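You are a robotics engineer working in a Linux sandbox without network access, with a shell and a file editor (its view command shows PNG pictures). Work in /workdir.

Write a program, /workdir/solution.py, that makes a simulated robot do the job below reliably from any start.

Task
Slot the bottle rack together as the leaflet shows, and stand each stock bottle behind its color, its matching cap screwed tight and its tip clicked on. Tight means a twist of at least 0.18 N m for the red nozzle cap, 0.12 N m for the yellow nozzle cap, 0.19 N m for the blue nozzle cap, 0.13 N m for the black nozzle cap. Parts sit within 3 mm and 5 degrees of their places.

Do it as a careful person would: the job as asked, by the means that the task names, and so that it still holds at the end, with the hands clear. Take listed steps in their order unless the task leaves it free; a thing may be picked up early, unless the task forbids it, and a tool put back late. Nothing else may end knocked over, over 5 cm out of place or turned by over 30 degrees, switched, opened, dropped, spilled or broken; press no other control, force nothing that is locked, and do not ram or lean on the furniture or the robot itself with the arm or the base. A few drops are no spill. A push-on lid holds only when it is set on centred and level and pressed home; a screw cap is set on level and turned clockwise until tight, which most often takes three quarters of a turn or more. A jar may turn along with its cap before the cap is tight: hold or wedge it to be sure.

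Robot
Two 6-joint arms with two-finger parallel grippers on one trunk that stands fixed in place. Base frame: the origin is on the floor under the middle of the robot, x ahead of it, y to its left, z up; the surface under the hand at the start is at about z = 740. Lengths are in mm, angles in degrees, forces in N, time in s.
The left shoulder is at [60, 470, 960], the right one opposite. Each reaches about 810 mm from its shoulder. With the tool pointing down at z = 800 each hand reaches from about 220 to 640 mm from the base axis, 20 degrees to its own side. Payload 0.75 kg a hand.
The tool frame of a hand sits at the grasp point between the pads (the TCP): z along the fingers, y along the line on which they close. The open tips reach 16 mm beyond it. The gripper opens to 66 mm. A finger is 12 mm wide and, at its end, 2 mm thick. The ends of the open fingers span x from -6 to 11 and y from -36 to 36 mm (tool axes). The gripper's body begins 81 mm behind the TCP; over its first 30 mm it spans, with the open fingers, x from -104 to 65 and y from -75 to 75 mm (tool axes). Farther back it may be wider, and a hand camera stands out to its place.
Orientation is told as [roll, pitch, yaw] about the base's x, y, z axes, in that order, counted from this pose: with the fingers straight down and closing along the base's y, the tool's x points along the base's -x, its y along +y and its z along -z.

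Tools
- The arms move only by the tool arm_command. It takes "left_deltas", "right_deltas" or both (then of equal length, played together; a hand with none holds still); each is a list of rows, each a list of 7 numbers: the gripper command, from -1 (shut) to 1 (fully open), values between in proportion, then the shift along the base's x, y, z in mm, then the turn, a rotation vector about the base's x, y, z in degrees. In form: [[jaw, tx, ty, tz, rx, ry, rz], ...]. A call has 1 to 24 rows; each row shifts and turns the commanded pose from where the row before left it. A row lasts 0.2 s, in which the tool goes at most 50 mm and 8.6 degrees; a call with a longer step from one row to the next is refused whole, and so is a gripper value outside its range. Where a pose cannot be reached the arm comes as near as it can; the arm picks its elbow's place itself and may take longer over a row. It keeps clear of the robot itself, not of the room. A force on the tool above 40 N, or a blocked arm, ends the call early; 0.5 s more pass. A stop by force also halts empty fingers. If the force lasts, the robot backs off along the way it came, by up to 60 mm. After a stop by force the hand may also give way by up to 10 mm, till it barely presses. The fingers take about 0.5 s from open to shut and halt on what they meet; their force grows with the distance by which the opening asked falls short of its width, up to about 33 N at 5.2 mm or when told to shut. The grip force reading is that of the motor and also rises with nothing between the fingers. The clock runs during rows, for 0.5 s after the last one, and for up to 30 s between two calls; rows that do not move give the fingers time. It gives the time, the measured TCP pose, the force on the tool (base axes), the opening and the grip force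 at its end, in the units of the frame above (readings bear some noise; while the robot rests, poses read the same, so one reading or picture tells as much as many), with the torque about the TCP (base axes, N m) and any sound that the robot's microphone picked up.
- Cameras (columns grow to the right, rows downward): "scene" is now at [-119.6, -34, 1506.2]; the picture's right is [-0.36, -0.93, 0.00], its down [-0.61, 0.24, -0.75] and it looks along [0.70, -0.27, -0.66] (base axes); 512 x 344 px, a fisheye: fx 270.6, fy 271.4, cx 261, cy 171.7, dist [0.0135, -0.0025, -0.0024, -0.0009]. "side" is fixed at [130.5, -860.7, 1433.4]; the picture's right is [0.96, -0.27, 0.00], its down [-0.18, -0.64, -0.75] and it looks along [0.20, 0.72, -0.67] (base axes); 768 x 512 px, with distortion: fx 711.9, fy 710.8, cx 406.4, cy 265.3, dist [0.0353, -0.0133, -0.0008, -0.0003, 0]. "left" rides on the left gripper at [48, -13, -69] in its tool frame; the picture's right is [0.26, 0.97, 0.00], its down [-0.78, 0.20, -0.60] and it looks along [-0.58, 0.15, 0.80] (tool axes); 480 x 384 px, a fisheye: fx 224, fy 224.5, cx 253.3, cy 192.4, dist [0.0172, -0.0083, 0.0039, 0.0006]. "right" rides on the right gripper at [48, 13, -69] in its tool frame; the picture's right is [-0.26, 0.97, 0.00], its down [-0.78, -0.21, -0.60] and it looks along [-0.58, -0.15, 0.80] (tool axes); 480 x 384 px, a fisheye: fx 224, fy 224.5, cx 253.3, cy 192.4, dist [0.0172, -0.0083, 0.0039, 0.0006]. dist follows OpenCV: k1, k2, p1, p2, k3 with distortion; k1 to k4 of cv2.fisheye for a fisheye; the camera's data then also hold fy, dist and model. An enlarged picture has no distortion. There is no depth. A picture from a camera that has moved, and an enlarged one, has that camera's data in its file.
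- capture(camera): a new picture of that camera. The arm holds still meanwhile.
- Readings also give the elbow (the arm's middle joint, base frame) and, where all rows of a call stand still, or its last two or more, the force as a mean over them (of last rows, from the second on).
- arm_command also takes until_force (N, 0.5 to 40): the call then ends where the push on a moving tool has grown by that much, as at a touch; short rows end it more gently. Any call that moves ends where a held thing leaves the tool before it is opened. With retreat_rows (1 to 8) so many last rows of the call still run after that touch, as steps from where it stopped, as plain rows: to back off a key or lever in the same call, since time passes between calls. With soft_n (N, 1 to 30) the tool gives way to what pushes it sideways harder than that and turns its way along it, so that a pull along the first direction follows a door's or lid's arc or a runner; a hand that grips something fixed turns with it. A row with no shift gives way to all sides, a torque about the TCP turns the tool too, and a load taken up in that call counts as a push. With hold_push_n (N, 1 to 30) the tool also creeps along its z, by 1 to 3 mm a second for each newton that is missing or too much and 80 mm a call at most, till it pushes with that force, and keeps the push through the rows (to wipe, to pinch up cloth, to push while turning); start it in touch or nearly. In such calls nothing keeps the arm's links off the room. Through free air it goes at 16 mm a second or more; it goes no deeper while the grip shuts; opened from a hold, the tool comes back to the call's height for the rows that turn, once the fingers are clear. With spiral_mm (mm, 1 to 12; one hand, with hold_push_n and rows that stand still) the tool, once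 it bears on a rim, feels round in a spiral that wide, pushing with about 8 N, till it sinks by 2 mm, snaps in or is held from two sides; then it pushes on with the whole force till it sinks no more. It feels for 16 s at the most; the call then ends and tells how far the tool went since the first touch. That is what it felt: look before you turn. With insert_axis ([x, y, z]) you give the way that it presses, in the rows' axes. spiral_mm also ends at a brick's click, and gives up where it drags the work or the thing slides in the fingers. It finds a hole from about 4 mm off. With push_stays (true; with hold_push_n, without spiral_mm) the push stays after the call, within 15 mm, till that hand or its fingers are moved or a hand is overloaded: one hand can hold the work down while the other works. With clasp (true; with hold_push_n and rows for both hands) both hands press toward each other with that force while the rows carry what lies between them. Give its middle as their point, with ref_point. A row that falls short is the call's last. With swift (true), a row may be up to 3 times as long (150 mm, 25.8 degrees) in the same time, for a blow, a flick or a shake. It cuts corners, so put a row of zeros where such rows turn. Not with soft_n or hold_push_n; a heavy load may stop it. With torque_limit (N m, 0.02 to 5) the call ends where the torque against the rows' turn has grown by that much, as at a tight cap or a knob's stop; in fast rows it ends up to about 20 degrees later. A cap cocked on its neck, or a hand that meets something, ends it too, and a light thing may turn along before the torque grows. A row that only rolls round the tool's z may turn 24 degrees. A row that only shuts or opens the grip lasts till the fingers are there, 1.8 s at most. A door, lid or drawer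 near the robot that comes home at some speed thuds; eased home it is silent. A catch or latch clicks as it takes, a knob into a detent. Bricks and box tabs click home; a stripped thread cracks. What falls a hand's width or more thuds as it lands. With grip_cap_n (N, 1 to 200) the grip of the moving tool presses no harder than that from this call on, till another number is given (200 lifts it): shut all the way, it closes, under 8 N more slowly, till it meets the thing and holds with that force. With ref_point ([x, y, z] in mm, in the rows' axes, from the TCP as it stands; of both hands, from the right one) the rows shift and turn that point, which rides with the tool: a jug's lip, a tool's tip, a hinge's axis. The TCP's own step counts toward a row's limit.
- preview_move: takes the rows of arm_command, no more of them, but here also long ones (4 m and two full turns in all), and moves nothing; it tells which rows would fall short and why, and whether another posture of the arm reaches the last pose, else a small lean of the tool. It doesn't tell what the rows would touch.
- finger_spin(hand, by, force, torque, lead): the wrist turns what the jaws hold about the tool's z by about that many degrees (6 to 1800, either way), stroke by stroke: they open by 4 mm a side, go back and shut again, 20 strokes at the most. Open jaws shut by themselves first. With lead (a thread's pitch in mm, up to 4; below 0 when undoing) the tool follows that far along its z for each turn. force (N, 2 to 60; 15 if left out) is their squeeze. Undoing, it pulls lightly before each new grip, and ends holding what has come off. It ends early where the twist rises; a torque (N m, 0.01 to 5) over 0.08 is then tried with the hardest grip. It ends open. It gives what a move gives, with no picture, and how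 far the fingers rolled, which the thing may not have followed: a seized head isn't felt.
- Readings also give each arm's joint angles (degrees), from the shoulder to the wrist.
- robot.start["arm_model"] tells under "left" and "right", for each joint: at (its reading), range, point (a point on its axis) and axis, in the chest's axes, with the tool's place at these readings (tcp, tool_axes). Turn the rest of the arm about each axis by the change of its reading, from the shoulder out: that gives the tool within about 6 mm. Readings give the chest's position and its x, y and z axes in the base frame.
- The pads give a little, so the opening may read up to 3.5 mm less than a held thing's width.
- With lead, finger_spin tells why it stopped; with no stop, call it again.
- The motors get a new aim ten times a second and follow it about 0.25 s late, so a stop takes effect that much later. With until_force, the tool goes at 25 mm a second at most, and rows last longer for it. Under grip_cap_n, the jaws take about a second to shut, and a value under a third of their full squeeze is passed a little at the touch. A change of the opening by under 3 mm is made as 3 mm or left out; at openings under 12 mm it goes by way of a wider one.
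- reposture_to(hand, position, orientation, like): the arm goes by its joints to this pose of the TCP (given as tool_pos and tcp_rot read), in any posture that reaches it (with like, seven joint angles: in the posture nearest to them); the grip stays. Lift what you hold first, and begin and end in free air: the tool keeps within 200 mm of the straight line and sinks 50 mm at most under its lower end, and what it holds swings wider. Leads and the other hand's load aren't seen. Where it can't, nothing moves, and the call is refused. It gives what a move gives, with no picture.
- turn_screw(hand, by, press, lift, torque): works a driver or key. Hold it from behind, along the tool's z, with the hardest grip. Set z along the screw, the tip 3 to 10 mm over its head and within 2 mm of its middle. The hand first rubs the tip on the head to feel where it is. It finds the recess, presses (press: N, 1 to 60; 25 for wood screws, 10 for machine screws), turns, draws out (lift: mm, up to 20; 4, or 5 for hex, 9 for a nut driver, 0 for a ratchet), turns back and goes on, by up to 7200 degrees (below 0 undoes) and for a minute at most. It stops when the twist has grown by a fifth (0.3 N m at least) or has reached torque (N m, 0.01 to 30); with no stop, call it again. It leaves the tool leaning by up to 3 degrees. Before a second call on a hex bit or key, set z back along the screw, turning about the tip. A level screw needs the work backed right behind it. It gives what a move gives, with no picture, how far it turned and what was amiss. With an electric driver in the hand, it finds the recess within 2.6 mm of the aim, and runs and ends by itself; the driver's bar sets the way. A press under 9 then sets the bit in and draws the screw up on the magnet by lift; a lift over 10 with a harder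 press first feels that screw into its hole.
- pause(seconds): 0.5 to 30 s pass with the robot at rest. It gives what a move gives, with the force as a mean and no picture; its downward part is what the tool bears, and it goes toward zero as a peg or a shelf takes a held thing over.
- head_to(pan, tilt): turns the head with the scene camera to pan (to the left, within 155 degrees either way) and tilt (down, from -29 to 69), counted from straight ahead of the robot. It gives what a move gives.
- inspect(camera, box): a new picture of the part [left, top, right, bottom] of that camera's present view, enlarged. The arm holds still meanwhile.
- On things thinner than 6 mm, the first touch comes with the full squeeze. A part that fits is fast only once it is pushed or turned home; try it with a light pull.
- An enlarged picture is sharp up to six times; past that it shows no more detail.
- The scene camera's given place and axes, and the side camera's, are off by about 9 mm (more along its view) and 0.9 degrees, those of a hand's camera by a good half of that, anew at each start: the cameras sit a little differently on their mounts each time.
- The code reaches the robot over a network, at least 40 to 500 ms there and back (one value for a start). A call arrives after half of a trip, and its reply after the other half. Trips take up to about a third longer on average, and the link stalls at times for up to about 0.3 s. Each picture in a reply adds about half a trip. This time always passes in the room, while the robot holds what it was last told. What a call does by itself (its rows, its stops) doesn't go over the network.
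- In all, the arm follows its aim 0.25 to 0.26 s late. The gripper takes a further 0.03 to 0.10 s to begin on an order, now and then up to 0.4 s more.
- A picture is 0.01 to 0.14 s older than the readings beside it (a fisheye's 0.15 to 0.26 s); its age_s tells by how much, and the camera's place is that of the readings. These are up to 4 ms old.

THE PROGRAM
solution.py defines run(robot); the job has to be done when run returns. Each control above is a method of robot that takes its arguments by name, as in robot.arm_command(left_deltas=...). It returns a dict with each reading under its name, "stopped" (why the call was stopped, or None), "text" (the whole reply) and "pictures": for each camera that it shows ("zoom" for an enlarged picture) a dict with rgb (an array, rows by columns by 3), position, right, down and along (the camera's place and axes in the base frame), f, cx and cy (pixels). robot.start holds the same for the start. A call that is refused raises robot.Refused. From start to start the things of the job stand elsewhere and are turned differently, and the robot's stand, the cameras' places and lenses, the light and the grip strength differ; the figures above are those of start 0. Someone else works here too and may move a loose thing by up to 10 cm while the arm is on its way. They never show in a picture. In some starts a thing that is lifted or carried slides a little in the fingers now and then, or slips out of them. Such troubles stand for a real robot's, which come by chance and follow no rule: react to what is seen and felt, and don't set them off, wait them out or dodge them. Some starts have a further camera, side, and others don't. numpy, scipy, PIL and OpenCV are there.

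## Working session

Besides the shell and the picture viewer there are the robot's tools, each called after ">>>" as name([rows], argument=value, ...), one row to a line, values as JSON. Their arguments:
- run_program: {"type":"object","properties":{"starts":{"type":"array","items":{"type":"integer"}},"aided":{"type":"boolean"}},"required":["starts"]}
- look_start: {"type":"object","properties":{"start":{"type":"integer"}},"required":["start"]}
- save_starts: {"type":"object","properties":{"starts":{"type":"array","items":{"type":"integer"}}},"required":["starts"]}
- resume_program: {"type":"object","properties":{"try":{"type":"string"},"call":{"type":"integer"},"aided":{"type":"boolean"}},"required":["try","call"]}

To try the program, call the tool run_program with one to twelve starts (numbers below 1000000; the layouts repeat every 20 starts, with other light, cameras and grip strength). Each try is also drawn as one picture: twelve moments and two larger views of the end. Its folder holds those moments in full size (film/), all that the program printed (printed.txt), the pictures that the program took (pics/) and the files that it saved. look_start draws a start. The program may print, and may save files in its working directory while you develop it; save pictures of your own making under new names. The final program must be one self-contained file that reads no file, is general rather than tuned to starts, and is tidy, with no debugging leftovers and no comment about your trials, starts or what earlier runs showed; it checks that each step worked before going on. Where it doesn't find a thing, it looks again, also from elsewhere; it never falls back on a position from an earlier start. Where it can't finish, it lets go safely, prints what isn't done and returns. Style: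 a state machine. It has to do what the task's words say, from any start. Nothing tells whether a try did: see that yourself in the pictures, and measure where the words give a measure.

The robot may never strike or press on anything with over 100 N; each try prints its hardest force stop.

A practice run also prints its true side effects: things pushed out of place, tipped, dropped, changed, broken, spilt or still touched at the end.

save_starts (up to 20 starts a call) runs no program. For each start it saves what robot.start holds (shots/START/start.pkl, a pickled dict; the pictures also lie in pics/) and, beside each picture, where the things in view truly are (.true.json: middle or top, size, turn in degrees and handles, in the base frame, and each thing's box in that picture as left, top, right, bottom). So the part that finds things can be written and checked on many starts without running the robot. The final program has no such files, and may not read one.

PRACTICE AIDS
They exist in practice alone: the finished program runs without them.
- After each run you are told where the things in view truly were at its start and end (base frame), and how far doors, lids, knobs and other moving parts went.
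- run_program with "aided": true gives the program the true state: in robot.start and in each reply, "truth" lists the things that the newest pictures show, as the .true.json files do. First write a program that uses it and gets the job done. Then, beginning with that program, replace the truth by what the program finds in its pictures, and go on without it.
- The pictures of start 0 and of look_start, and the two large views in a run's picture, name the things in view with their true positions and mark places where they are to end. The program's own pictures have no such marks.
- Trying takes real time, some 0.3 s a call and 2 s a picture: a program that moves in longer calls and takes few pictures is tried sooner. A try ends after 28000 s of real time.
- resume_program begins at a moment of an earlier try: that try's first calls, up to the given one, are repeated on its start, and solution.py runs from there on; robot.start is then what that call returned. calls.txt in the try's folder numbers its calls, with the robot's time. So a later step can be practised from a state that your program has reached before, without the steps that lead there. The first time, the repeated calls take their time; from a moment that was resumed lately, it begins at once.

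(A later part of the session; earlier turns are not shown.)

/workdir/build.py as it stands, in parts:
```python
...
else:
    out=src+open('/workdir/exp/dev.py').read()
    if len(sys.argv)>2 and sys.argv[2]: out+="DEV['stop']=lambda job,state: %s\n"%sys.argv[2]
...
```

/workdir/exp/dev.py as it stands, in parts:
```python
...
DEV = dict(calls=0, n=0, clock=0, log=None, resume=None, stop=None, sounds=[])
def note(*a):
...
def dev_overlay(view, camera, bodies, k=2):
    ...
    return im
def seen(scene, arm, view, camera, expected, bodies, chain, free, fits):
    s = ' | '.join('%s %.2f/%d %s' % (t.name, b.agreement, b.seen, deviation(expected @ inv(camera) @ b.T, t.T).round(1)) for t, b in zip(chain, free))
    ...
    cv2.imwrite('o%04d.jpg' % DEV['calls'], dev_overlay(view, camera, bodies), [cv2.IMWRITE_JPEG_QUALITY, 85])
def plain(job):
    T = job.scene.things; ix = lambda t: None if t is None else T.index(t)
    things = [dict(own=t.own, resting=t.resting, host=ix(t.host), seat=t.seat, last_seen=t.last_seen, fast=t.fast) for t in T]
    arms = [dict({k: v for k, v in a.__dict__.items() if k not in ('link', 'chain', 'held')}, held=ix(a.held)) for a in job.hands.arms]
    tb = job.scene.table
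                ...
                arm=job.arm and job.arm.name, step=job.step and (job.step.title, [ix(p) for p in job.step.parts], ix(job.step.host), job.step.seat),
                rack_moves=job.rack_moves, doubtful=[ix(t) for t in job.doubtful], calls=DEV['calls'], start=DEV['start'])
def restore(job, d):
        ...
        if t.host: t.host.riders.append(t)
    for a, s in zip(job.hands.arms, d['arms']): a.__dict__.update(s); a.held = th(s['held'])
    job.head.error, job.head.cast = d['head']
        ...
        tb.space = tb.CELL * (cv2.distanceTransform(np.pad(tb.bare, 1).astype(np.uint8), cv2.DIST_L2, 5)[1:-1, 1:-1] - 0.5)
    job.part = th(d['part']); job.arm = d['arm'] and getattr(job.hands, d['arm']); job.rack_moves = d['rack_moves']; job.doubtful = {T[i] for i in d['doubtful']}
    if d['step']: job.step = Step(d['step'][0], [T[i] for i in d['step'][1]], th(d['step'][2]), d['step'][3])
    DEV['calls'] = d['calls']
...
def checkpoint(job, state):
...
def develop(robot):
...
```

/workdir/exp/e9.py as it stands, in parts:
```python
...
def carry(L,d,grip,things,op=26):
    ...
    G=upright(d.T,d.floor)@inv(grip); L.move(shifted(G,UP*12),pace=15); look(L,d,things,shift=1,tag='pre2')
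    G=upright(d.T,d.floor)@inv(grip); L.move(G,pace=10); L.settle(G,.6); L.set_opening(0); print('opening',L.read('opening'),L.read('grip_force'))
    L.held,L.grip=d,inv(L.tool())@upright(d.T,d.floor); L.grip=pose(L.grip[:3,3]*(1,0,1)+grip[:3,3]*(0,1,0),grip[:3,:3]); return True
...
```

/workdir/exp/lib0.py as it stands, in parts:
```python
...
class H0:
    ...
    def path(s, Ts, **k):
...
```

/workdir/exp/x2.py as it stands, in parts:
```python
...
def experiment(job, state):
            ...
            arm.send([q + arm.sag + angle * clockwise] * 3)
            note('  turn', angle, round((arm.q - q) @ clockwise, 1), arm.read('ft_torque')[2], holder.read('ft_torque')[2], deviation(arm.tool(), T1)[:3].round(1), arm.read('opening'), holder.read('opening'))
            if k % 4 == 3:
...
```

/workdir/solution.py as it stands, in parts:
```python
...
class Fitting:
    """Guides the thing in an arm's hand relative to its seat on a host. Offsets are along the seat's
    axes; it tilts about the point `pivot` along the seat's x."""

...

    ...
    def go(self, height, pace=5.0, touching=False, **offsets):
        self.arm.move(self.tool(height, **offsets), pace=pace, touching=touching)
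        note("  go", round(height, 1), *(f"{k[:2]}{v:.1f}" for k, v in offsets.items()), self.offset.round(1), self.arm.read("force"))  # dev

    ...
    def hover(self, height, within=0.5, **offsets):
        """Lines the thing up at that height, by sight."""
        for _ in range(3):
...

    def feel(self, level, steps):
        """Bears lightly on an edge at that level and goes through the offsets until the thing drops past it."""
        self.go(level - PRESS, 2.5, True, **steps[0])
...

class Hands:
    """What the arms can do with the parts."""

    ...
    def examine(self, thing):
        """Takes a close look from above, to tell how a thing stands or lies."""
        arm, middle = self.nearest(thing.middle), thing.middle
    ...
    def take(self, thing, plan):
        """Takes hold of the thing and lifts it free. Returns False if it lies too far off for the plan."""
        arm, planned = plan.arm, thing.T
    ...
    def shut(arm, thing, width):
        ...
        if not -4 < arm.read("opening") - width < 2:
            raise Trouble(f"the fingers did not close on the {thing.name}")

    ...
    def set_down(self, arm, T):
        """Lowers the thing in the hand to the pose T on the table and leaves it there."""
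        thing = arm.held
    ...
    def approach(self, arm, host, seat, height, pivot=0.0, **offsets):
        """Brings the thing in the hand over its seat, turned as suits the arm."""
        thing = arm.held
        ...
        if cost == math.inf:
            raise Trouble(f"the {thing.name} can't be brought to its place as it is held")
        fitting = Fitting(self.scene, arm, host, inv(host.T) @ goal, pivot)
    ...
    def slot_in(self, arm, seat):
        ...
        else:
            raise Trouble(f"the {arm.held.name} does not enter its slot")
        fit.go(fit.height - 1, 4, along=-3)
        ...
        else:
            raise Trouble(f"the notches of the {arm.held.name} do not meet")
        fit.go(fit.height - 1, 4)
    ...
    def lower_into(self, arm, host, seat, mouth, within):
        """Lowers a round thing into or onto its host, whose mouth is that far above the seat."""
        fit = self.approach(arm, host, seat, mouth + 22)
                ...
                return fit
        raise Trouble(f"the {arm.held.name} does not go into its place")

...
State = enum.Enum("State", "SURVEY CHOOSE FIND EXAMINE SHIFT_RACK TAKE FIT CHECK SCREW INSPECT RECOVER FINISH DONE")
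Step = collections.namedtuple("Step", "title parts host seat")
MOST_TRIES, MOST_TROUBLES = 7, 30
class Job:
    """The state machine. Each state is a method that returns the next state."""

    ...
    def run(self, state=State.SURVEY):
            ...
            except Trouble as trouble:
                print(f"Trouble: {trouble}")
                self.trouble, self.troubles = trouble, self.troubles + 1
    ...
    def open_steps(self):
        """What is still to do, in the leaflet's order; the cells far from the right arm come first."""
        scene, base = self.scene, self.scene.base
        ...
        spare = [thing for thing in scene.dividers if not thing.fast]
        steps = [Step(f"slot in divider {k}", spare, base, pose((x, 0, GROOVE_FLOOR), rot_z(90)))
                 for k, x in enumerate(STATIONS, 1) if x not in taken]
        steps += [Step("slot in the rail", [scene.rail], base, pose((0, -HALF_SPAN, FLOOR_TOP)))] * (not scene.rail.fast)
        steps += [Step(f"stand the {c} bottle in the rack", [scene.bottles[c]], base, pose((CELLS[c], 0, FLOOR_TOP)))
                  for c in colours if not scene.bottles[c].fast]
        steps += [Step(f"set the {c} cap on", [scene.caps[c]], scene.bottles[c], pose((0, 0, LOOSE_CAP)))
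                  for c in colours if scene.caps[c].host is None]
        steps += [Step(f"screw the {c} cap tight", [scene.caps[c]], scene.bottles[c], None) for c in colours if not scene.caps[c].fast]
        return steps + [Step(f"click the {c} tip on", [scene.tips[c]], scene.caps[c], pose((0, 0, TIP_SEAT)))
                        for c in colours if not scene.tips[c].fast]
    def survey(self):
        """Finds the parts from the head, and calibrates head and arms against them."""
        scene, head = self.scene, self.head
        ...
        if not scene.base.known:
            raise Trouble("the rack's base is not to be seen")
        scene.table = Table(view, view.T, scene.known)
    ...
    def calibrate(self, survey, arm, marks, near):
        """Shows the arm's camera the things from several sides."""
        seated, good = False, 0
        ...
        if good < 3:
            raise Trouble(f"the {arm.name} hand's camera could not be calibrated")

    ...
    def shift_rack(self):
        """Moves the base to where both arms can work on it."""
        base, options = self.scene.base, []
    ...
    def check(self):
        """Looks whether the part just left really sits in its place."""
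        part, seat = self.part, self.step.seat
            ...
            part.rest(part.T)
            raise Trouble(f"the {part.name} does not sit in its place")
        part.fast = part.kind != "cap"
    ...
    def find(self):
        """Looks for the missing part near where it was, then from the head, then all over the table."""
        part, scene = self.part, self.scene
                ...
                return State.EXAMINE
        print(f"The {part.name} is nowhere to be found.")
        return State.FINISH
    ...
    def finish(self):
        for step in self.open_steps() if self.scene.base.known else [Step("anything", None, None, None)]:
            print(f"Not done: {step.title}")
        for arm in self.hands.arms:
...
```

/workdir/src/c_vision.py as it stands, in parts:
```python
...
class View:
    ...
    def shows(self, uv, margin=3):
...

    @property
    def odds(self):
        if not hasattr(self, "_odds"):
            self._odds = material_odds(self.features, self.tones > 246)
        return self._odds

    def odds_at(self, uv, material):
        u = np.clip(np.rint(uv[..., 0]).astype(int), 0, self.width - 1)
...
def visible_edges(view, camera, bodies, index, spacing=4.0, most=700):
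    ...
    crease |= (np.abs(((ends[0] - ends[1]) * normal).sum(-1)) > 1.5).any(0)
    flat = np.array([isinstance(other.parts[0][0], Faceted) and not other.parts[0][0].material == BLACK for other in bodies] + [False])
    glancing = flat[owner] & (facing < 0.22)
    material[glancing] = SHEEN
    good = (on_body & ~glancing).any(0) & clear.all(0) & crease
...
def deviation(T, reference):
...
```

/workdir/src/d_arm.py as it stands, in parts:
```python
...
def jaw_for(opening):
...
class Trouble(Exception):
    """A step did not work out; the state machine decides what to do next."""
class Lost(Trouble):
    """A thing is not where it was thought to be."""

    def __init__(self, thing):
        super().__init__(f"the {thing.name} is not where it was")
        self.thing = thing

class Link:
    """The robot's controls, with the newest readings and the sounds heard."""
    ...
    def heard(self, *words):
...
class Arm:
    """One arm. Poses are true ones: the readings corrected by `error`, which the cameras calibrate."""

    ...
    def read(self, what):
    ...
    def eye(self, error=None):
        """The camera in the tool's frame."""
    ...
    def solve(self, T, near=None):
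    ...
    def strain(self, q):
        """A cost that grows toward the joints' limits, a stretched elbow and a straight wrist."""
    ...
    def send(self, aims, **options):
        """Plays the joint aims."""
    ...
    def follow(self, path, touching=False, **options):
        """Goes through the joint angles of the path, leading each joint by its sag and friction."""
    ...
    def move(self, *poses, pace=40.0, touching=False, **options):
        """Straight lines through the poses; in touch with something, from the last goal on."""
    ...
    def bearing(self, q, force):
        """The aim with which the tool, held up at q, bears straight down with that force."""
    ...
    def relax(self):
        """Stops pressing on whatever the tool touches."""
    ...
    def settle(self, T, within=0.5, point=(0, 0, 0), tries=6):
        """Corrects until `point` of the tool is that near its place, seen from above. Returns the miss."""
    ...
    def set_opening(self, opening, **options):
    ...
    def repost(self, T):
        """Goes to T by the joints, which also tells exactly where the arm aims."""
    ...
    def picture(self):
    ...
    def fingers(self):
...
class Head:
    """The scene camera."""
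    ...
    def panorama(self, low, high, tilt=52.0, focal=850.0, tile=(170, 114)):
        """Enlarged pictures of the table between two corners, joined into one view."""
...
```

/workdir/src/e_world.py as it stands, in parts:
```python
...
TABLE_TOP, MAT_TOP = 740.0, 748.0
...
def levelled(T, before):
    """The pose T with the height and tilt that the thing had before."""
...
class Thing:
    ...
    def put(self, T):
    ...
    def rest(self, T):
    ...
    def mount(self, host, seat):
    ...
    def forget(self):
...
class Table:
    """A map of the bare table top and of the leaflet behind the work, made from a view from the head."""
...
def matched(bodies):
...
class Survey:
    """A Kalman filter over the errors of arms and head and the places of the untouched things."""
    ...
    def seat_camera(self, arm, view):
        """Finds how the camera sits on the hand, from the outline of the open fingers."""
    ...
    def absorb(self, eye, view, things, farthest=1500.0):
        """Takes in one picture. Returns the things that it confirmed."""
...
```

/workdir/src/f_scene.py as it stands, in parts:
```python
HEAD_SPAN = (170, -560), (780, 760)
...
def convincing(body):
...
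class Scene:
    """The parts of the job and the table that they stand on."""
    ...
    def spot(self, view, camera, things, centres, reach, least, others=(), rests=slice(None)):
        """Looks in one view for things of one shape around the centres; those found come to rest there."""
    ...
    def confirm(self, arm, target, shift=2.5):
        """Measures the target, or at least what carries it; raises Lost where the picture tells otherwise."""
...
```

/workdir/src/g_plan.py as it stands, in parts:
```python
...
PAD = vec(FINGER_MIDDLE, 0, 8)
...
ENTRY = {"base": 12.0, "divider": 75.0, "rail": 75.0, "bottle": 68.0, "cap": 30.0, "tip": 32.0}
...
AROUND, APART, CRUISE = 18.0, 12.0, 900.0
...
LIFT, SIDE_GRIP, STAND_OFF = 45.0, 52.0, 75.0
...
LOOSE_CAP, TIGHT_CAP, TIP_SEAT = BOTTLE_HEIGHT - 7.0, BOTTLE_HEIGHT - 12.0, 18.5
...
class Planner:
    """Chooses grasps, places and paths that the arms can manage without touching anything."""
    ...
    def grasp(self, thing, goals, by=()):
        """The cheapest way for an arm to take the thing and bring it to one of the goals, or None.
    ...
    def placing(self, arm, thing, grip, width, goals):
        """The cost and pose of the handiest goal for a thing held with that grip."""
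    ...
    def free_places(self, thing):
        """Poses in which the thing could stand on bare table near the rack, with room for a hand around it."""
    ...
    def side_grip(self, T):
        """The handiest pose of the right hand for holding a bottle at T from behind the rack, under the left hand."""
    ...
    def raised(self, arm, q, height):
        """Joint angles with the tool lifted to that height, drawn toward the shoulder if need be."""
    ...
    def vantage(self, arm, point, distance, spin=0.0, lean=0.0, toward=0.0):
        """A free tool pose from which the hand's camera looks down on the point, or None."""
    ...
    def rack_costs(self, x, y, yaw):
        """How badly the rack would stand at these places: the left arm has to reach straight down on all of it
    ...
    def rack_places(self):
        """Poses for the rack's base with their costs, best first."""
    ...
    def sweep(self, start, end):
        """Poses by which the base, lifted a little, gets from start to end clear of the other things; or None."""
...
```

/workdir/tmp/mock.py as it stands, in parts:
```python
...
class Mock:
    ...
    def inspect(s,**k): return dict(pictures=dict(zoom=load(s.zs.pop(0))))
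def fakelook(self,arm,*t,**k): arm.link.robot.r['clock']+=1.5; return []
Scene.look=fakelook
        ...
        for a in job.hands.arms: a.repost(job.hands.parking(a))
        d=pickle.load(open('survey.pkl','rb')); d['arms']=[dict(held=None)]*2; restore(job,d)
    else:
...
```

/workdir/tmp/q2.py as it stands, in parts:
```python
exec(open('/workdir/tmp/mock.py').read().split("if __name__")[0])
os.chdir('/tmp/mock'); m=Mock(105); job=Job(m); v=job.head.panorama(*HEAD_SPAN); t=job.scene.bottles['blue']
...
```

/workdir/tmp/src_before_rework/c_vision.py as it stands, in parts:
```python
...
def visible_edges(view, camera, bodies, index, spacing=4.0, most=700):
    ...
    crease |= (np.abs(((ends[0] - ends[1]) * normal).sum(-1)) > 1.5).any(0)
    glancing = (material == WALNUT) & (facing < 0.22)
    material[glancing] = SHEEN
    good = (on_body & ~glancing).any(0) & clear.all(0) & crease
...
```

```bash
cd /workdir; cat > /tmp/e.py <<'E'
exec(open('/workdir/tmp/sub.py').read())
sub('src/c_vision.py',
"""    flat = np.array([isinstance(other.parts[0][0], Faceted) and not other.parts[0][0].material == BLACK for other in bodies] + [False])
    glancing = flat[owner] & (facing < 0.22)
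""","""    glancing = (material == WALNUT) & (facing < 0.22)
""")
E
python /tmp/e.py
cat > src/h_skills.py <<'E'


# ---------------------------------------------------------------- handling

PRESS = 3.5
TIGHT = {"red": 0.18, "yellow": 0.12, "blue": 0.19, "black": 0.13}


class Fitting:
    """Guides the thing in an arm's hand relative to its seat on a host. Offsets are along the seat's
    axes; it tilts about the point `pivot` along the seat's x."""

    def __init__(self, scene, arm, host, seat, pivot=0.0):
        self.scene, self.arm, self.host, self.seat, self.pivot = scene, arm, host, seat, pivot
        arm.fitting = self  # dev

    @property
    def frame(self):
        return self.host.T @ self.seat @ pose((self.pivot, 0, 0))

    def tool(self, height, along=0.0, across=0.0, roll=0.0, pitch=0.0, yaw=0.0):
        offset = pose((along, across, height), rot_z(yaw) @ rot_y(pitch) @ rot_x(roll))
        return self.frame @ offset @ pose((-self.pivot, 0, 0)) @ inv(self.arm.grip)

    @property
    def offset(self):
        return deviation(inv(self.frame) @ self.arm.load @ pose((self.pivot, 0, 0)), np.eye(4))

    @property
    def height(self):
        return self.offset[2]

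    def go(self, height, pace=5.0, touching=False, **offsets):
        self.arm.move(self.tool(height, **offsets), pace=pace, touching=touching)
        note("  go", round(height, 1), *(f"{k[:2]}{v:.1f}" for k, v in offsets.items()), self.offset.round(1), self.arm.read("force"))  # dev

    def look(self):
        self.scene.confirm(self.arm, self.host)

    def hover(self, height, within=0.5, **offsets):
        """Lines the thing up at that height, by sight."""
        for _ in range(3):
            self.go(height + 2, **offsets)
            aim = self.tool(height, **offsets)
            self.look()
            if np.linalg.norm(deviation(self.tool(height, **offsets), aim)) < 3:
                break
        self.arm.settle(self.tool(height, **offsets), within, apply(self.arm.grip, (self.pivot, 0, 0)))
        note("  hover", self.offset.round(1))  # dev

    def feel(self, level, steps):
        """Bears lightly on an edge at that level and goes through the offsets until the thing drops past it."""
        self.go(level - PRESS, 2.5, True, **steps[0])
        for offsets in steps:
            if self.height < level - 4.2:
                return True
            self.go(self.height - PRESS, 1.0, True, **offsets)
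        return self.height < level - 4.2


class Hands:
    """What the arms can do with the parts."""

    def __init__(self, link, scene):
        self.link, self.scene = link, scene
        self.left, self.right = self.arms = Arm(link, "left"), Arm(link, "right")
        self.planner = Planner(scene, *self.arms)

    @staticmethod
    def parking(arm):
        side = math.copysign(1, arm.chain.shoulder[1])
        return pose(arm.chain.shoulder + (140, 290 * side, 140), tool_rotation(40 * side))

    def park(self, arm):
        if np.linalg.norm(arm.tool()[:3, 3] - self.parking(arm)[:3, 3]) > 40:
            self.planner.travel(arm, self.parking(arm))

    def travel(self, arm, T):
        self.park(self.right if arm is self.left else self.left)
        self.planner.travel(arm, T)

    def look_down_on(self, point, distance, spins):
        """Yields an arm each time that its camera has been brought over the point."""
        for spin in spins:
            for arm in sorted(self.arms, key=lambda arm: (np.linalg.norm(point - arm.chain.shoulder) + 0.3 * np.linalg.norm(point - arm.tool()[:3, 3]))):
                T = self.planner.vantage(arm, point, distance, spin)
                if T is not None and not arm.held:
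                    arm.jaw = 1.0
                    self.travel(arm, T)
                    yield arm
                    break

    def examine(self, thing):
        """Takes a close look from above, to tell how a thing stands or lies."""
        middle = thing.middle
        for arm in self.look_down_on(middle, 55 + 0.8 * thing.shape.radius, (0, 70, -70)):
            view = arm.picture()
            thing.forget()
            if self.scene.spot(view, arm.camera(view), [thing], [middle], 22 + 0.2 * thing.shape.radius, 0.45, [arm.fingers()]):
                return self.scene.confirm(arm, thing)
        raise Lost(thing)

    def review(self, thing, arm=None):
        """Measures a thing that sits on another, from more sides if need be. Returns whether it was seen."""
        arms = itertools.chain([arm] if arm else [], self.look_down_on(thing.middle, 75 + 0.5 * thing.shape.radius, (0, 80, -80)))
        return any(convincing(self.scene.look(arm, thing)[thing]) for arm in arms)

    def take(self, thing, plan):
        """Takes hold of the thing and lifts it free. Returns False if it lies too far off for the plan."""
        arm, planned = plan.arm, thing.T

        def tool(height):
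            return shifted(thing.T @ plan.spin @ inv(plan.grip), UP * height)

        arm.jaw = jaw_for(plan.width + AROUND)
        self.travel(arm, tool(65 if thing.kind == "bottle" else 45))
        for height, shift, pace in ((16, 4, 12), (0, 1.5, 7)):
            self.scene.confirm(arm, thing, shift)
            if np.linalg.norm(deviation(thing.T, planned)) > 12:
                arm.move(shifted(arm.tool(), UP * (30 - height)), pace=12)
                return False
            arm.move(tool(height), pace=pace)
        arm.settle(tool(0), 0.6, PAD)
        self.shut(arm, thing, plan.width)
        between = inv(arm.tool()) @ thing.T @ plan.spin
        thing.forget()
        arm.held = thing
        arm.grip = arm.first_grip = shifted(plan.grip, (apply(between @ inv(plan.grip), PAD) - PAD) * (1, 0, 1))
        arm.move(shifted(arm.tool(), UP * (12 if thing.kind == "base" else 18)), pace=4)
        if thing.kind != "base":
            arm.move(shifted(arm.tool(), UP * 30), pace=15)
        return True

    @staticmethod
    def shut(arm, thing, width):
        arm.width = width
        arm.set_opening(0)
        note("  shut", thing.name, arm.read("opening"), arm.read("grip_force"))  # dev
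        if not arm.grips:
            raise Trouble(f"the fingers did not close on the {thing.name}")

    @staticmethod
    def let_go(arm, rise):
        arm.relax()
        arm.set_opening(arm.width + APART)
        arm.held = None
        arm.move(shifted(arm.tool(), UP * 20), pace=7)
        if rise > 20:
            arm.move(shifted(arm.tool(), UP * (rise - 20)), pace=20)

    def withdraw(self, arm):
        """Backs a hand off from whatever it is at, with its load if it has one."""
        if not arm.held:
            arm.set_opening(max(arm.read("opening") + 10, 24))
        T = arm.tool()
        if T[2, 2] > -0.4 and not arm.held:
            arm.move(T @ pose((0, 0, -STAND_OFF)), pace=10)
        else:
            arm.move(arm.tool(self.planner.raised(arm, arm.q, min(T[2, 3] + 70, 960))), pace=12)

    def set_down(self, arm, T):
        """Lowers the thing in the hand to the pose T on the table and leaves it there."""
        thing = arm.held
        arm.move(shifted(T, UP * 6) @ inv(arm.grip), pace=10)
        arm.move(shifted(T, -UP * 2) @ inv(arm.grip), pace=2.5, touching=True)
        thing.rest(levelled(arm.load, T))
        self.let_go(arm, 55)
        self.scene.confirm(arm, thing, shift=4)

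    def carry_base(self, arm, way):
        arm.move(*[T @ inv(arm.grip) for T in way[1:]], pace=20)
        self.set_down(arm, shifted(way[-1], -UP * ENTRY["base"]))

    def put_aside(self, arm):
        """Stands the thing in the hand on a free place of the table."""
        thing = arm.held
        self.scene.look(arm)
        cost, goal = self.planner.placing(arm, thing, arm.grip, arm.width, self.planner.free_places(thing))
        if cost == math.inf:
            raise Trouble(f"there is no place to put the {thing.name} down")
        self.travel(arm, shifted(goal, UP * 30) @ inv(arm.grip))
        self.set_down(arm, goal)

    def approach(self, arm, host, seat, height, pivot=0.0, **offsets):
        """Brings the thing in the hand over its seat, turned as suits the arm."""
        thing = arm.held
        cost, goal = self.planner.placing(arm, thing, arm.grip, arm.width, [host.T @ seat])
        if cost == math.inf:
            raise Trouble(f"the {thing.name} can't be brought to its place as it is held")
        fit = Fitting(self.scene, arm, host, inv(host.T) @ goal, pivot)
        self.travel(arm, fit.tool(height, **offsets))
        fit.look()
        return fit

    def leave_on(self, fit, seat, rise):
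        fit.arm.held.mount(fit.host, seat)
        self.let_go(fit.arm, rise)

    def slot_in(self, arm, seat):
        """Halves a divider into the wall, or the rail into the dividers: a tilted edge is swept across
        the slots till it drops in, then its low end is slid along till the first notch catches."""
        divider = arm.held.kind == "divider"
        top, notch = (53.0, 27.3) if divider else (50.0, 22.0)
        way = 1 if divider else -math.copysign(1, inv(arm.grip)[0, 3])
        fit = self.approach(arm, self.scene.base, seat, top + 28, HALF_SPAN * divider, along=-3 * way)
        self.enter_slots(fit, top, -3 * way)
        fit.pivot = HALF_SPAN if divider else -way * STATIONS[-1]
        for attempt in range(4):
            tilted = dict(along=-way * (2.5 + attempt % 2), pitch=-5.0 * way)
            fit.go(notch + 9, 5, True, **tilted)
            fit.look()
            fit.go(notch + 3, 3, True, **tilted)
            if (self.catch_wall if divider else self.catch_dividers)(fit, notch, way, **tilted):
                break
        else:
            raise Trouble(f"the notches of the {arm.held.name} do not meet")
        fit.go(fit.height - 1, 4)
        fit.look()
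        fit.go(6, 4, True)
        for yaw in (0, 0, 2, -2, 0) if divider else (0, 0):
            fit.go(min(fit.height, 0) - PRESS, 2.5, True, yaw=yaw)
            if fit.height < 1.0 and yaw == 0:
                break
        self.leave_on(fit, seat, 55)

    @staticmethod
    def enter_slots(fit, top, along):
        arm = fit.arm
        side = min((1, -1), key=lambda s: arm.strain(arm.solve(fit.tool(top, roll=6 * s))))
        for _ in range(4):
            fit.hover(top + 7, 1.0, along=along, across=1.5 * side, roll=6 * side)
            if fit.feel(top, [dict(along=along, across=side * y, roll=6 * side) for y in np.arange(1.5, -10, -1.5)]):
                return fit.go(fit.height - 1, 4, along=along)
        raise Trouble(f"the {arm.held.name} does not enter its slot")

    @staticmethod
    def catch_wall(fit, notch, way, along, pitch):
        return fit.feel(notch, [dict(along=along + way * x, pitch=pitch) for x in np.arange(0, 9, 1.5)])

    @staticmethod
    def catch_dividers(fit, notch, way, along, pitch):
        """The rail gives in the fingers, so its low end is swept at a set height; then it is levelled and shaken in."""
        fit.go(notch - PRESS, 2.5, True, along=along, pitch=pitch)
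        for x in (2, 5, 8):
            fit.go(notch - PRESS, 1.0, True, along=way * x, pitch=pitch)
        fit.go(notch - 9, 2.5, True, along=way * 3, pitch=0.6 * pitch)
        fit.go(notch - 9, 2.5, True, along=way * 3, pitch=0.2 * pitch)
        fit.pivot, low_end = 0.0, fit.pivot
        if fit.feel(notch - 2, [dict(along=way * x) for x in (2, 0, -3, -6, 0, 3, 6)]):
            return True
        fit.pivot = low_end
        return False

    def lower_into(self, arm, host, seat, mouth, within):
        """Lowers a round thing into or onto its host, whose mouth is that far above the seat."""
        fit = self.approach(arm, host, seat, mouth + 25)
        for attempt in range(6):
            nudge = dict(zip(("along", "across"), 1.2 * (attempt > 1) * rot_z(90 * attempt)[:2, 0]))
            fit.hover(mouth + 5, within, **nudge)
            fit.go(mouth - 7, 2.5, True, **nudge)
            if fit.height < mouth - 2.5:
                return fit
        raise Trouble(f"the {arm.held.name} does not go into its place")

    def stand_in(self, arm, seat):
        fit = self.lower_into(arm, self.scene.base, seat, RACK_TOP - FLOOR_TOP, 0.7)
        fit.go(8, 8)
        fit.go(-2.5, 4, True)
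        self.leave_on(fit, seat, 62)

    def set_on(self, arm, bottle, seat):
        fit = self.lower_into(arm, bottle, seat, BOTTLE_HEIGHT - LOOSE_CAP, 0.5)
        fit.go(-2.5, 5, True)
        self.leave_on(fit, seat, 45)

    def click_on(self, arm, cap, seat):
        self.link.sounds.clear()
        fit = self.lower_into(arm, cap, seat, CAP_HEIGHT - TIP_SEAT, 0.4)
        fit.go(2, 2.5)
        for force in (4, 8, 12, 16, 21, 26, 32):
            if not self.link.heard("snap", "click"):
                arm.send([arm.bearing(arm.solve(fit.tool(min(fit.height, 3) - 2), arm.q), force)] * 3)
                note("  press", force, fit.offset.round(1), arm.read("force"))  # dev
        if not self.link.heard("snap", "click"):
            raise Trouble(f"the {arm.held.name} does not click on")
        self.leave_on(fit, seat, 40)


class Screwing:
    """The left hand runs a cap down, then lifts its bottle by it, so that the right hand can hold the
    bottle from the side while the cap is turned tight."""

    def __init__(self, hands, cap):
        self.hands, self.scene, self.cap, self.bottle = hands, hands.scene, cap, cap.host
        self.arm, self.holder = hands.left, hands.right
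        self.clockwise = self.arm.chain.side * np.eye(6)[5]
        lifted = shifted(self.bottle.T, UP * LIFT)
        side = hands.planner.side_grip(lifted)
        if side is None:
            raise Trouble(f"the {self.bottle.name} can't be held from the side")
        self.side = shifted(side, -lifted[:3, 3])

    def over(self, height):
        at = self.cap.T[:3, 3]
        return pose(at + UP * (FINGER_END + 1 + height), tool_rotation(heading(at - self.arm.chain.shoulder) + 130))

    def beside(self, back, lift=0.0):
        return shifted(self.side, self.bottle.T[:3, 3] + UP * lift) @ pose((0, 0, -back))

    @property
    def twist(self):
        return abs(self.arm.read("ft_torque")[2])

    def take_places(self):
        self.arm.jaw, self.holder.jaw = jaw_for(32.4 + APART), jaw_for(55)
        waiting = self.beside(STAND_OFF, LIFT)
        near = np.linalg.norm((self.holder.tool() - waiting)[:3, 3]) < 130
        (self.hands.planner if near else self.hands).travel(self.holder, waiting)
        self.hands.planner.travel(self.arm, self.over(48))
        self.scene.confirm(self.arm, self.cap, shift=4)

    def grip_cap(self):
        self.arm.move(self.over(18), pace=12)
        self.scene.confirm(self.arm, self.cap, shift=1.5)
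        self.arm.move(self.over(0), pace=6)
        self.arm.settle(self.over(0), 0.6, PAD * (0, 0, 1))
        self.hands.shut(self.arm, self.cap, 32.4)

    def run_down(self):
        """Turns stroke by stroke until the cap sinks no more. Returns the twist that the wrist's friction shows."""
        arm = self.arm
        for stroke in range(6):
            self.grip_cap()
            q, heights, twists = arm.q, [], []
            for angle in (5, 70, 140, 210, 280):
                arm.send([arm.bearing(q + angle * self.clockwise, 20)] * 2)
                heights.append(arm.tool()[2, 3])
                twists.append(self.twist)
            note("  stroke", self.cap.seat[:3, 3].round(1), (np.array(heights) - heights[0]).round(1), twists, arm.read("opening"))  # dev
            self.hands.let_go(arm, 20)
            self.cap.seat = shifted(self.cap.seat, UP * (heights[-1] - heights[0]))
            arm.follow([arm.q + (q - arm.q) * self.clockwise ** 2] * 2)
            self.scene.confirm(arm, self.cap)
            if heights[2] - heights[-1] < 0.7 and self.cap.seat[2, 3] < TIGHT_CAP + 2.5:
                return float(np.median(twists[1:]))
        raise Trouble(f"the {self.cap.name} does not run down its thread")

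    def tighten(self, friction):
        arm, holder, bottle = self.arm, self.holder, self.bottle
        self.grip_cap()
        seat, low = bottle.seat, arm.tool()
        home = shifted(low, apply(bottle.host.T, (CELLS[bottle.colour], 0, FLOOR_TOP)) - bottle.T[:3, 3])
        try:
            arm.move(shifted(low, UP * LIFT), pace=7)
            bottle.put(shifted(bottle.T, (arm.tool() - low)[:3, 3]))
            self.hold()
            self.turn_tight(friction)
        finally:
            bottle.seat = seat
            arm.relax()
            holder.set_opening(55)
            holder.move(self.beside(STAND_OFF, LIFT), pace=10)
            arm.move(pose(home[:3, 3] + UP * 8, arm.tool()[:3, :3]), pace=7)
            arm.move(pose((*home[:2, 3], low[2, 3] - 2), arm.tool()[:3, :3]), pace=4, touching=True)
            self.hands.let_go(arm, 45)

    def hold(self):
        for back, shift in ((35, 4), (0, 1.5)):
            self.scene.confirm(self.holder, self.bottle, shift)
            self.holder.move(self.beside(back), pace=8)
        self.holder.settle(self.beside(0), 0.8, PAD)
        self.hands.shut(self.holder, self.bottle, 46.8)

    def turn_tight(self, friction):
        arm, needed = self.arm, friction + 1.5 * TIGHT[self.cap.colour] + 0.05
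        q, angle, twists = arm.q, 0.0, [0.0]
        while angle < 200 and arm.grips:
            angle += 2.5 if twists[-1] > friction + 0.06 or angle < 5 else 5.0
            arm.send([q + arm.sag + angle * self.clockwise] * 2)
            twists.append(self.twist)
            note("  turn", angle, round((arm.q - q) @ self.clockwise, 1), twists[-1], round(needed, 2), self.holder.read("ft_torque")[2], arm.read("opening"))  # dev
            if min(twists[-2:]) > needed - 0.03 and twists[-1] > needed or min(twists[-8:]) > friction + 1.2 * TIGHT[self.cap.colour]:
                return
        raise Trouble(f"the {self.cap.name} does not get tight")
E
cat > src/i_job.py <<'E'


# ---------------------------------------------------------------- the job

State = enum.Enum("State", "SURVEY CHOOSE FIND EXAMINE SHIFT_RACK TAKE FIT PUT_ASIDE SCREW CHECK INSPECT RECOVER FINISH DONE")
Step = collections.namedtuple("Step", "title parts host seat")
MOST_TRIES, MOST_TROUBLES = 8, 40


class Job:
    """The state machine. Each state is a method that returns the next state."""

    def __init__(self, robot):
        self.link, self.scene = Link(robot), Scene()
        self.hands, self.head = Hands(self.link, self.scene), Head(self.link)
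        self.planner = self.hands.planner
        self.step = self.part = self.arm = self.trouble = None
        self.doubtful = set(self.scene.tips.values())
        self.tries, self.troubles, self.fittings = collections.Counter(), 0, 0

    def run(self, state=State.SURVEY):
        while state is not State.DONE:
            checkpoint(self, state)  # dev
            try:
                state = getattr(self, state.name.lower())()
            except Trouble as trouble:
                print(f"Trouble: {trouble}")
                self.trouble, self.troubles = trouble, self.troubles + 1
                state = State.DONE if state is State.FINISH else State.RECOVER if self.troubles < MOST_TROUBLES else State.FINISH

    def may_try(self, what, most=MOST_TRIES):
        self.tries[what] += 1
        return self.tries[what] <= most

    def open_steps(self):
        """What is still to do, in the leaflet's order; the cells far from the right arm come first."""
        scene, base = self.scene, self.scene.base
        colours = sorted(COLORS, key=lambda c: base.known and -np.linalg.norm(apply(base.T, (CELLS[c], 0, 0)) - self.hands.right.chain.shoulder))
        taken = [thing.seat[0, 3] for thing in scene.dividers if thing.fast]
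        spare = [thing for thing in scene.dividers if not thing.fast]
        steps = [Step(f"slot in divider {k}", spare, base, pose((x, 0, GROOVE_FLOOR), rot_z(90)))
                 for k, x in enumerate(STATIONS, 1) if x not in taken]
        steps += [Step("slot in the rail", [scene.rail], base, pose((0, -HALF_SPAN, FLOOR_TOP)))] * (not scene.rail.fast)
        steps += [Step(f"stand the {c} bottle in the rack", [scene.bottles[c]], base, pose((CELLS[c], 0, FLOOR_TOP)))
                  for c in colours if not scene.bottles[c].fast]
        steps += [Step(f"set the {c} cap on", [scene.caps[c]], scene.bottles[c], pose((0, 0, LOOSE_CAP)))
                  for c in colours if scene.caps[c].host is None]
        steps += [Step(f"screw the {c} cap tight", [scene.caps[c]], scene.bottles[c], pose((0, 0, TIGHT_CAP)))
                  for c in colours if not scene.caps[c].fast]
        return steps + [Step(f"click the {c} tip on", [scene.tips[c]], scene.caps[c], pose((0, 0, TIP_SEAT)))
                        for c in colours if not scene.tips[c].fast]

    def survey(self):
        """Finds the parts from the head, and calibrates head and arms against them."""
        scene, head = self.scene, self.head
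        for arm in self.hands.arms:
            arm.repost(self.hands.parking(arm))
        view = head.panorama(*HEAD_SPAN)
        for thing in 2 * [scene.base, scene.rail, *scene.bottles.values()]:
            if not thing.known:
                scene.spot(view, view.T, [thing], HEAD_SPAN, (0, 0), 0.5 if thing.round else 0.35, rests=slice(1))
        if not scene.base.known:
            raise Trouble("the rack's base is not to be seen")
        scene.table = Table(view, view.T, scene.known)
        scene.spot(view, view.T, scene.dividers, *self.region([scene.rail], 300), 0.4, rests=slice(1))
        scene.table = Table(view, view.T, scene.known)
        for cap in scene.caps.values():
            scene.spot(view, view.T, [cap], *self.region(scene.bottles.values(), 280), 0.5, rests=slice(1))
        marks = scene.known
        survey = Survey([head, *self.hands.arms], marks)
        survey.absorb(head, view, marks)
        for arm, near in ((self.hands.right, scene.caps.values()), (self.hands.left, scene.dividers)):
            self.calibrate(survey, arm, marks, [thing for thing in near if thing.known] or [scene.base])
        for thing in marks:
            thing.rest(thing.own)
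        scene.table = Table(view, head.camera(view), marks)
        for tip in scene.tips.values():
            scene.spot(view, head.camera(view), [tip], *self.region(scene.caps.values(), 170), 0.48)
        self.tries["surveyed"] = 1
        return State.CHOOSE

    @staticmethod
    def region(things, reach):
        centres = [thing.middle for thing in things if thing.known]
        return (centres, reach) if centres else (HEAD_SPAN, (0, 0))

    def calibrate(self, survey, arm, marks, near):
        """Shows the arm's camera the things from several sides."""
        seated, good = False, 0
        sides = [(0, 0, 0), (-110, 0, 0), (0, 25, 60), (0, 25, -60), (100, 0, 0)]
        views = [(near, side) for side in sides] + [([self.scene.base], side) for side in sides]
        for k, (things, side) in enumerate(views):
            T = self.planner.vantage(arm, np.mean([thing.middle for thing in things], 0), 130, *side)
            if T is None or (good >= 6 and k > len(sides)):
                continue
            self.hands.travel(arm, T)
            view = arm.picture()
            seated = seated or survey.seat_camera(arm, view)
            good += bool(survey.absorb(arm, view, marks, 380))
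            note("calibrate", arm.name, k, seated, good, arm.error.round(1), np.sqrt(np.diag(survey.P))[survey.blocks[arm]][:6].round(2))  # dev
        if good < 3:
            raise Trouble(f"the {arm.name} hand's camera could not be calibrated")

    def choose(self):
        """Picks the next step and the part for it."""
        scene, steps = self.scene, self.open_steps()
        if not scene.base.known:
            self.part = scene.base
            return State.FIND
        if not steps:
            return State.INSPECT
        self.step = steps[0]
        if not scene.base.riders and self.rack_cost() > self.planner.rack_places()[0][0] + 15 and self.may_try("shift", 4):
            return State.SHIFT_RACK
        if not self.may_try(self.step.title):
            return State.FINISH
        place = apply(self.step.host.T, self.step.seat[:3, 3])
        self.step.parts.sort(key=lambda part: np.linalg.norm(part.middle - place) + 500 * (not part.stands) if part.known else math.inf)
        self.part = self.step.parts[0]
        if not self.part.known:
            return State.FIND
        if self.part.host is self.step.host and self.part.kind == "cap":
            return State.SCREW
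        return State.EXAMINE if self.part in self.doubtful else State.TAKE

    def find(self):
        """Looks for the missing part near where it was, then from the head, then all over the table."""
        part, scene = self.part, self.scene
        kin = [thing.middle for thing in scene.known if thing.kind == part.kind and thing.host is None]
        likely = part.last_seen if part.last_seen is not None else np.mean(kin or [vec(380, 0, 0)], 0)
        grid = sorted((vec(x, y, MAT_TOP) for y in (-330, -130, 70, 270, 470) for x in (290, 480)), key=lambda at: np.linalg.norm(at - likely))
        if not self.search_around(vec(*likely[:2], MAT_TOP), (0, 90, -90)):
            for arm in self.hands.arms:
                self.hands.park(arm)
            view = self.head.panorama(*HEAD_SPAN)
            if not (scene.spot(view, self.head.camera(view), [part], HEAD_SPAN, (0, 0), 0.6) or any(self.search_around(at, (0,)) for at in grid)):
                print(f"The {part.name} is nowhere to be found.")
                return State.FINISH
        return State.EXAMINE

    def search_around(self, centre, spins):
        for arm in self.hands.look_down_on(centre, 190, spins):
            view = arm.picture()
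            if self.scene.spot(view, arm.camera(view), [self.part], [centre], 190, 0.55, [arm.fingers()]):
                return True
        return False

    def examine(self):
        self.hands.examine(self.part)
        self.doubtful.discard(self.part)
        return State.CHOOSE if self.part is self.scene.base else State.TAKE

    def rack_cost(self):
        T = self.scene.base.T
        return float(self.planner.rack_costs(T[0, 3:], T[1, 3:], vec(heading(T[:3, 0])))[0])

    def shift_rack(self):
        """Moves the base to where both arms can work on it."""
        base, options = self.scene.base, []
        for cost, goal in self.planner.rack_places():
            if options and cost > min(option[0] for option in options):
                break
            way = self.planner.sweep(base.T, goal)
            plan = way and self.planner.grasp(base, [goal], way)
            if plan:
                options.append((cost + 0.3 * plan.cost + 0.06 * abs(wrap(heading(goal[:3, 0]) - heading(base.T[:3, 0]))), plan, way))
        if options:
            _, plan, way = min(options, key=lambda option: option[0])
            self.arm, self.part = plan.arm, base
            note("rack", plan.arm.name, plan.goal[:3, 3], heading(plan.goal[:3, 0]), plan.cost, min(o[0] for o in options), self.rack_cost())  # dev
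            if self.hands.take(base, plan):
                self.hands.carry_base(plan.arm, way)
        return State.CHOOSE

    def take(self):
        """Takes a part that can go straight to its place, or else one that has to be stood up or passed on first."""
        parts = [part for part in self.step.parts if part.known]
        options = [(part, State.FIT) for part in parts] + [(part, State.PUT_ASIDE) for part in parts]
        for self.part, following in options:
            goals = [self.step.host.T @ self.step.seat] if following is State.FIT else self.planner.free_places(self.part)
            plan = self.planner.grasp(self.part, goals)
            if plan:
                self.arm, self.fittings = plan.arm, 0
                note("plan", self.part.name, following.name, plan.arm.name, round(plan.cost, 1), plan.arm.solve(self.part.T @ plan.spin @ inv(plan.grip)).round(), plan.arm.solve(plan.goal @ inv(plan.grip)).round(), round(angle_between(plan.grip[:3, 2], -UP)))  # dev
                return following if self.hands.take(self.part, plan) else State.CHOOSE
        self.part = parts[0]
        raise Lost(self.part, "can't be taken as it lies")

    def fit(self):
        hands, arm, (_, _, host, seat) = self.hands, self.arm, self.step
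        self.fittings += 1
        if self.part.kind == "bottle":
            hands.stand_in(arm, seat)
        elif self.part.kind == "cap":
            hands.set_on(arm, host, seat)
        elif self.part.kind == "tip":
            hands.click_on(arm, host, seat)
        else:
            hands.slot_in(arm, seat)
        return State.CHECK

    def put_aside(self):
        self.hands.put_aside(self.arm)
        return State.CHOOSE

    def screw(self):
        self.arm = self.hands.left
        screwing = Screwing(self.hands, self.part)
        screwing.take_places()
        screwing.tighten(screwing.run_down())
        return State.CHECK

    def check(self):
        """Looks whether the part just left really sits in its place."""
        part, seat = self.part, self.step.seat
        if not self.hands.review(part, self.arm):
            raise Lost(part)
        miss, tilt = part.seat[:3, 3] - seat[:3, 3], angle_between(part.seat[:3, 2], UP)
        note("check", part.name, miss.round(1), round(tilt, 1))  # dev
        if np.abs(miss).max() > (4.0 if part.round else 2.3) or tilt > (8 if part.round else 3):
            if part.kind != "tip" and seat[2, 3] != TIGHT_CAP:
                part.rest(part.T)
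                raise Trouble(f"the {part.name} does not sit in its place")
        part.fast = part.kind != "cap" or seat[2, 3] == TIGHT_CAP
        part.seat = pose(part.seat[:3, 3] * (1, 1, 0) + seat[:3, 3] * UP) if part.kind == "bottle" else seat
        return State.CHOOSE

    def inspect(self):
        return State.FINISH

    def recover(self):
        """Gets the hands clear and the picture of things right after a trouble."""
        if not self.tries["surveyed"]:
            self.__init__(self.link.robot) if False else None
            return State.SURVEY if self.may_try("survey", 2) else State.FINISH
        for arm in reversed(self.hands.arms):
            if arm.held and not arm.grips:
                print(f"The {arm.held.name} has slipped from the fingers.")
                arm.held.last_seen, arm.held = arm.load[:3, 3], None
            if arm.tool()[2, 3] < 1000:
                self.hands.withdraw(arm)
                arm.repost(arm.tool())
        lost = self.trouble.thing if isinstance(self.trouble, Lost) else None
        if self.arm and self.arm.held:
            if not self.may_try(self.step.title):
                return State.FINISH
            return State.FIT if self.fittings in (1, 2) and self.part is not self.scene.base and not lost else State.PUT_ASIDE
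        if lost and lost.known and (lost.host is None or not self.hands.review(lost)):
            lost.forget()
        return State.CHOOSE

    def finish(self):
        """Tells what is left undone, puts down what is still held and takes the hands away."""
        steps = self.open_steps()
        print("Not done: " + "; ".join(step.title for step in steps) if steps else "The rack is together and filled.")
        if self.tries["surveyed"]:
            for arm in self.hands.arms:
                if arm.held:
                    self.hands.put_aside(arm)
            for arm in reversed(self.hands.arms):
                self.hands.park(arm)
        return State.DONE


def run(robot):
    return develop(robot)  # dev
    Job(robot).run()
E
cat > /tmp/e.py <<'E'
exec(open('/workdir/tmp/sub.py').read())
sub('src/i_job.py',"""            self.__init__(self.link.robot) if False else None
""","")
sub('src/d_arm.py','''    def __init__(self, thing):
        super().__init__(f"the {thing.name} is not where it was")
''','''    def __init__(self, thing, how="is not where it was"):
        super().__init__(f"the {thing.name} {how}")
''','''    @property
    def load(self):''','''    @property
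    def grips(self):
        """Whether the shut fingers are as far apart as what they should hold is wide."""
        return -4 < self.read("opening") - self.width < 2

    @property
    def load(self):''')
between('exp/dev.py','def seen(','def plain(','''def seen(scene, arm, view, best, expected, chain, fits):
    camera, bodies, free, slid = best
    s = ' | '.join('%s %.2f/%d %s' % (t.name, b.agreement, b.seen, deviation(expected @ inv(camera) @ b.T, t.T).round(1)) for t, b in zip(chain, free))
    if arm.held: s += ' | HELD %.2f/%d %s' % (free[-1].agreement, free[-1].seen, deviation(arm.eye() @ inv(camera) @ free[-1].T, arm.first_grip).round(1)) + ' SLID' * slid
    note('  look', s, [round(matched(f[2])) for f in fits])
    cv2.imwrite('o%04d.jpg' % DEV['calls'], dev_overlay(view, camera, bodies), [cv2.IMWRITE_JPEG_QUALITY, 85])
def truths():
    t = DEV.get('truth') or []
    return t.get('things', t) if isinstance(t, dict) else t
def compare(scene, arm, chain):
    """held thing's middle relative to the host: estimate minus truth, in the rack's axes"""
    if not (truths() and arm.held and chain): return
    def true(thing, at):
        c = [vec(*x['centre']) for x in truths() if x.get('centre') and thing.kind in x['name'].split() and (not thing.colour or thing.colour in x['name'])]
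        c = [p for p in c if np.linalg.norm(p - at) < 25]
        return min(c, key=lambda p: np.linalg.norm(p - at)) if c else None
    a, b = apply(arm.load, arm.held.shape.middle), chain[-1].middle
    A, B = true(arm.held, a), true(chain[-1], b)
    if A is not None and B is not None:
        first = apply(arm.tool() @ arm.first_grip, arm.held.shape.middle)
        note('  BIAS', arm.held.kind, (((a - b) - (A - B)) @ scene.base.T[:3, :3]).round(1), (((first - b) - (A - B)) @ scene.base.T[:3, :3]).round(1))
def moved(arm, before, old, aims, path, way, touching):
    with open('moves.pkl', 'ab') as f: pickle.dump((DEV['calls'], arm.name, arm.held and arm.held.kind, touching, before, old, np.array(aims), path[-1], arm.q, arm.sag.copy(), way), f)
''')
sub('exp/dev.py',"if k not in ('link', 'chain', 'held')","if k not in ('link', 'chain', 'held', 'fitting')",
"rack_moves=job.rack_moves, ","tries=dict(job.tries), ",
"job.rack_moves = d['rack_moves']; ","job.tries.update(d.get('tries', {'surveyed': 1})); ",
"a.held = th(s['held'])","a.held = th(s['held']); a.first_grip = s.get('first_grip', s.get('grip'))",
"    if d['step']: job.step = Step(d['step'][0], [T[i] for i in d['step'][1]], th(d['step'][2]), d['step'][3])",
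"    if d['step']: job.step = Step(d['step'][0], [T[i] for i in d['step'][1]], th(d['step'][2]), pose((0, 0, TIGHT_CAP)) if d['step'][3] is None else d['step'][3])")
sub('src/h_skills.py',"        arm.fitting = self  # dev\n","")
sub('tmp/mock.py',"def fakelook(self,arm,*t,**k): arm.link.robot.r['clock']+=1.5; return []",
"""class B: seen=100; agreement=1
def fakelook(self,arm,*t,**k): arm.link.robot.r['clock']+=1.5; return collections.defaultdict(B)
Link.heard=lambda *a:True
def rd(s): s.grip_cap(); s.arm.send([s.arm.bearing(s.arm.q+280*s.clockwise,20)]); s.cap.seat=pose((0,0,TIGHT_CAP)); s.hands.let_go(s.arm,20); return .1
Screwing.run_down=rd; Screwing.twist=1.0""",
"restore(job,d)","restore(job,d); job.tries['surveyed']=1")
E
python /tmp/e.py; ./build.py dev; export OMP_NUM_THREADS=1 OPENBLAS_NUM_THREADS=1; ls /tmp/mock; (timeout 550 python tmp/mock.py 100 102 103 105 108 > tmp/m_a.txt 2>&1 & timeout 550 python tmp/mock.py 110 112 114 117 119 > tmp/m_b.txt 2>&1; wait); cut -c1-200 tmp/m_a.txt tmp/m_b.txt
```

```text
2477 lines
100
102
103
105
108
110
112
114
117
119
/workdir/tmp/mock.py:16: UserWarning: Gimbal lock detected. Setting third angle to zero since it is not possible to uniquely determine all angles.
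  s.cmd[h]=nudged(s.cmd[h],np.array(row[1:]),s.cmd[h][:3,3]); s.set(h); s.r['clock']+=.2
## 100 [] ['yellow tip', 'black tip'] 0
Trouble: the yellow tip can't be taken as it lies
The rack is together and filled.
clock 1082 calls 497 cpu 14
## 102 ['red bottle'] ['red tip', 'yellow tip', 'blue tip'] 0
Trouble: the yellow bottle can't be held from the side
Trouble: the yellow bottle can't be held from the side
Trouble: the yellow bottle can't be held from the side
Trouble: the yellow bottle can't be held from the side
Trouble: the yellow bottle can't be held from the side
Trouble: the yellow bottle can't be held from the side
Trouble: the yellow bottle can't be held from the side
Trouble: the yellow bottle can't be held from the side
Not done: screw the yellow cap tight; screw the blue cap tight; click the red tip on; click the black tip on; click the yellow tip on; click the blue tip on
clock 1012 calls 484 cpu 22
## 103 [] ['red tip', 'black tip'] 0
Trouble: the red tip can't be taken as it lies
The rack is together and filled.
clock 1061 calls 500 cpu 17
## 105 [] ['yellow tip'] 0
Trouble: the black bottle can't be held from the side
Trouble: the black bottle can't be held from the side
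Trouble: the black bottle can't be held from the side
Trouble: the black bottle can't be held from the side
Trouble: the black bottle can't be held from the side
Trouble: the black bottle can't be held from the side
Trouble: the black bottle can't be held from the side
Trouble: the black bottle can't be held from the side
Not done: screw the black cap tight; screw the red cap tight; screw the blue cap tight; screw the yellow cap tight; click the black tip on; click the red tip on; click the blue tip on; click the yello
clock 704 calls 346 cpu 10
## 108 ['divider'] ['red tip', 'yellow tip'] 0
The divider is nowhere to be found.
Not done: slot in divider 5; slot in the rail; stand the red bottle in the rack; stand the yellow bottle in the rack; stand the blue bottle in the rack; stand the black bottle in the rack; set the red
clock 314 calls 180 cpu 15
## 110 [] ['red tip', 'yellow tip'] 0
The rack is together and filled.
clock 1077 calls 495 cpu 14
## 112 [] [] 0
The rack is together and filled.
clock 1093 calls 500 cpu 14
## 114 [] [] 0
The rack is together and filled.
clock 1130 calls 503 cpu 22
## 117 [] ['red tip', 'yellow tip', 'blue tip', 'black tip'] 0
The rack is together and filled.
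clock 1076 calls 490 cpu 13
## 119 [] ['red tip', 'yellow tip', 'black tip'] 0
The rack is together and filled.
clock 1092 calls 497 cpu 14
```

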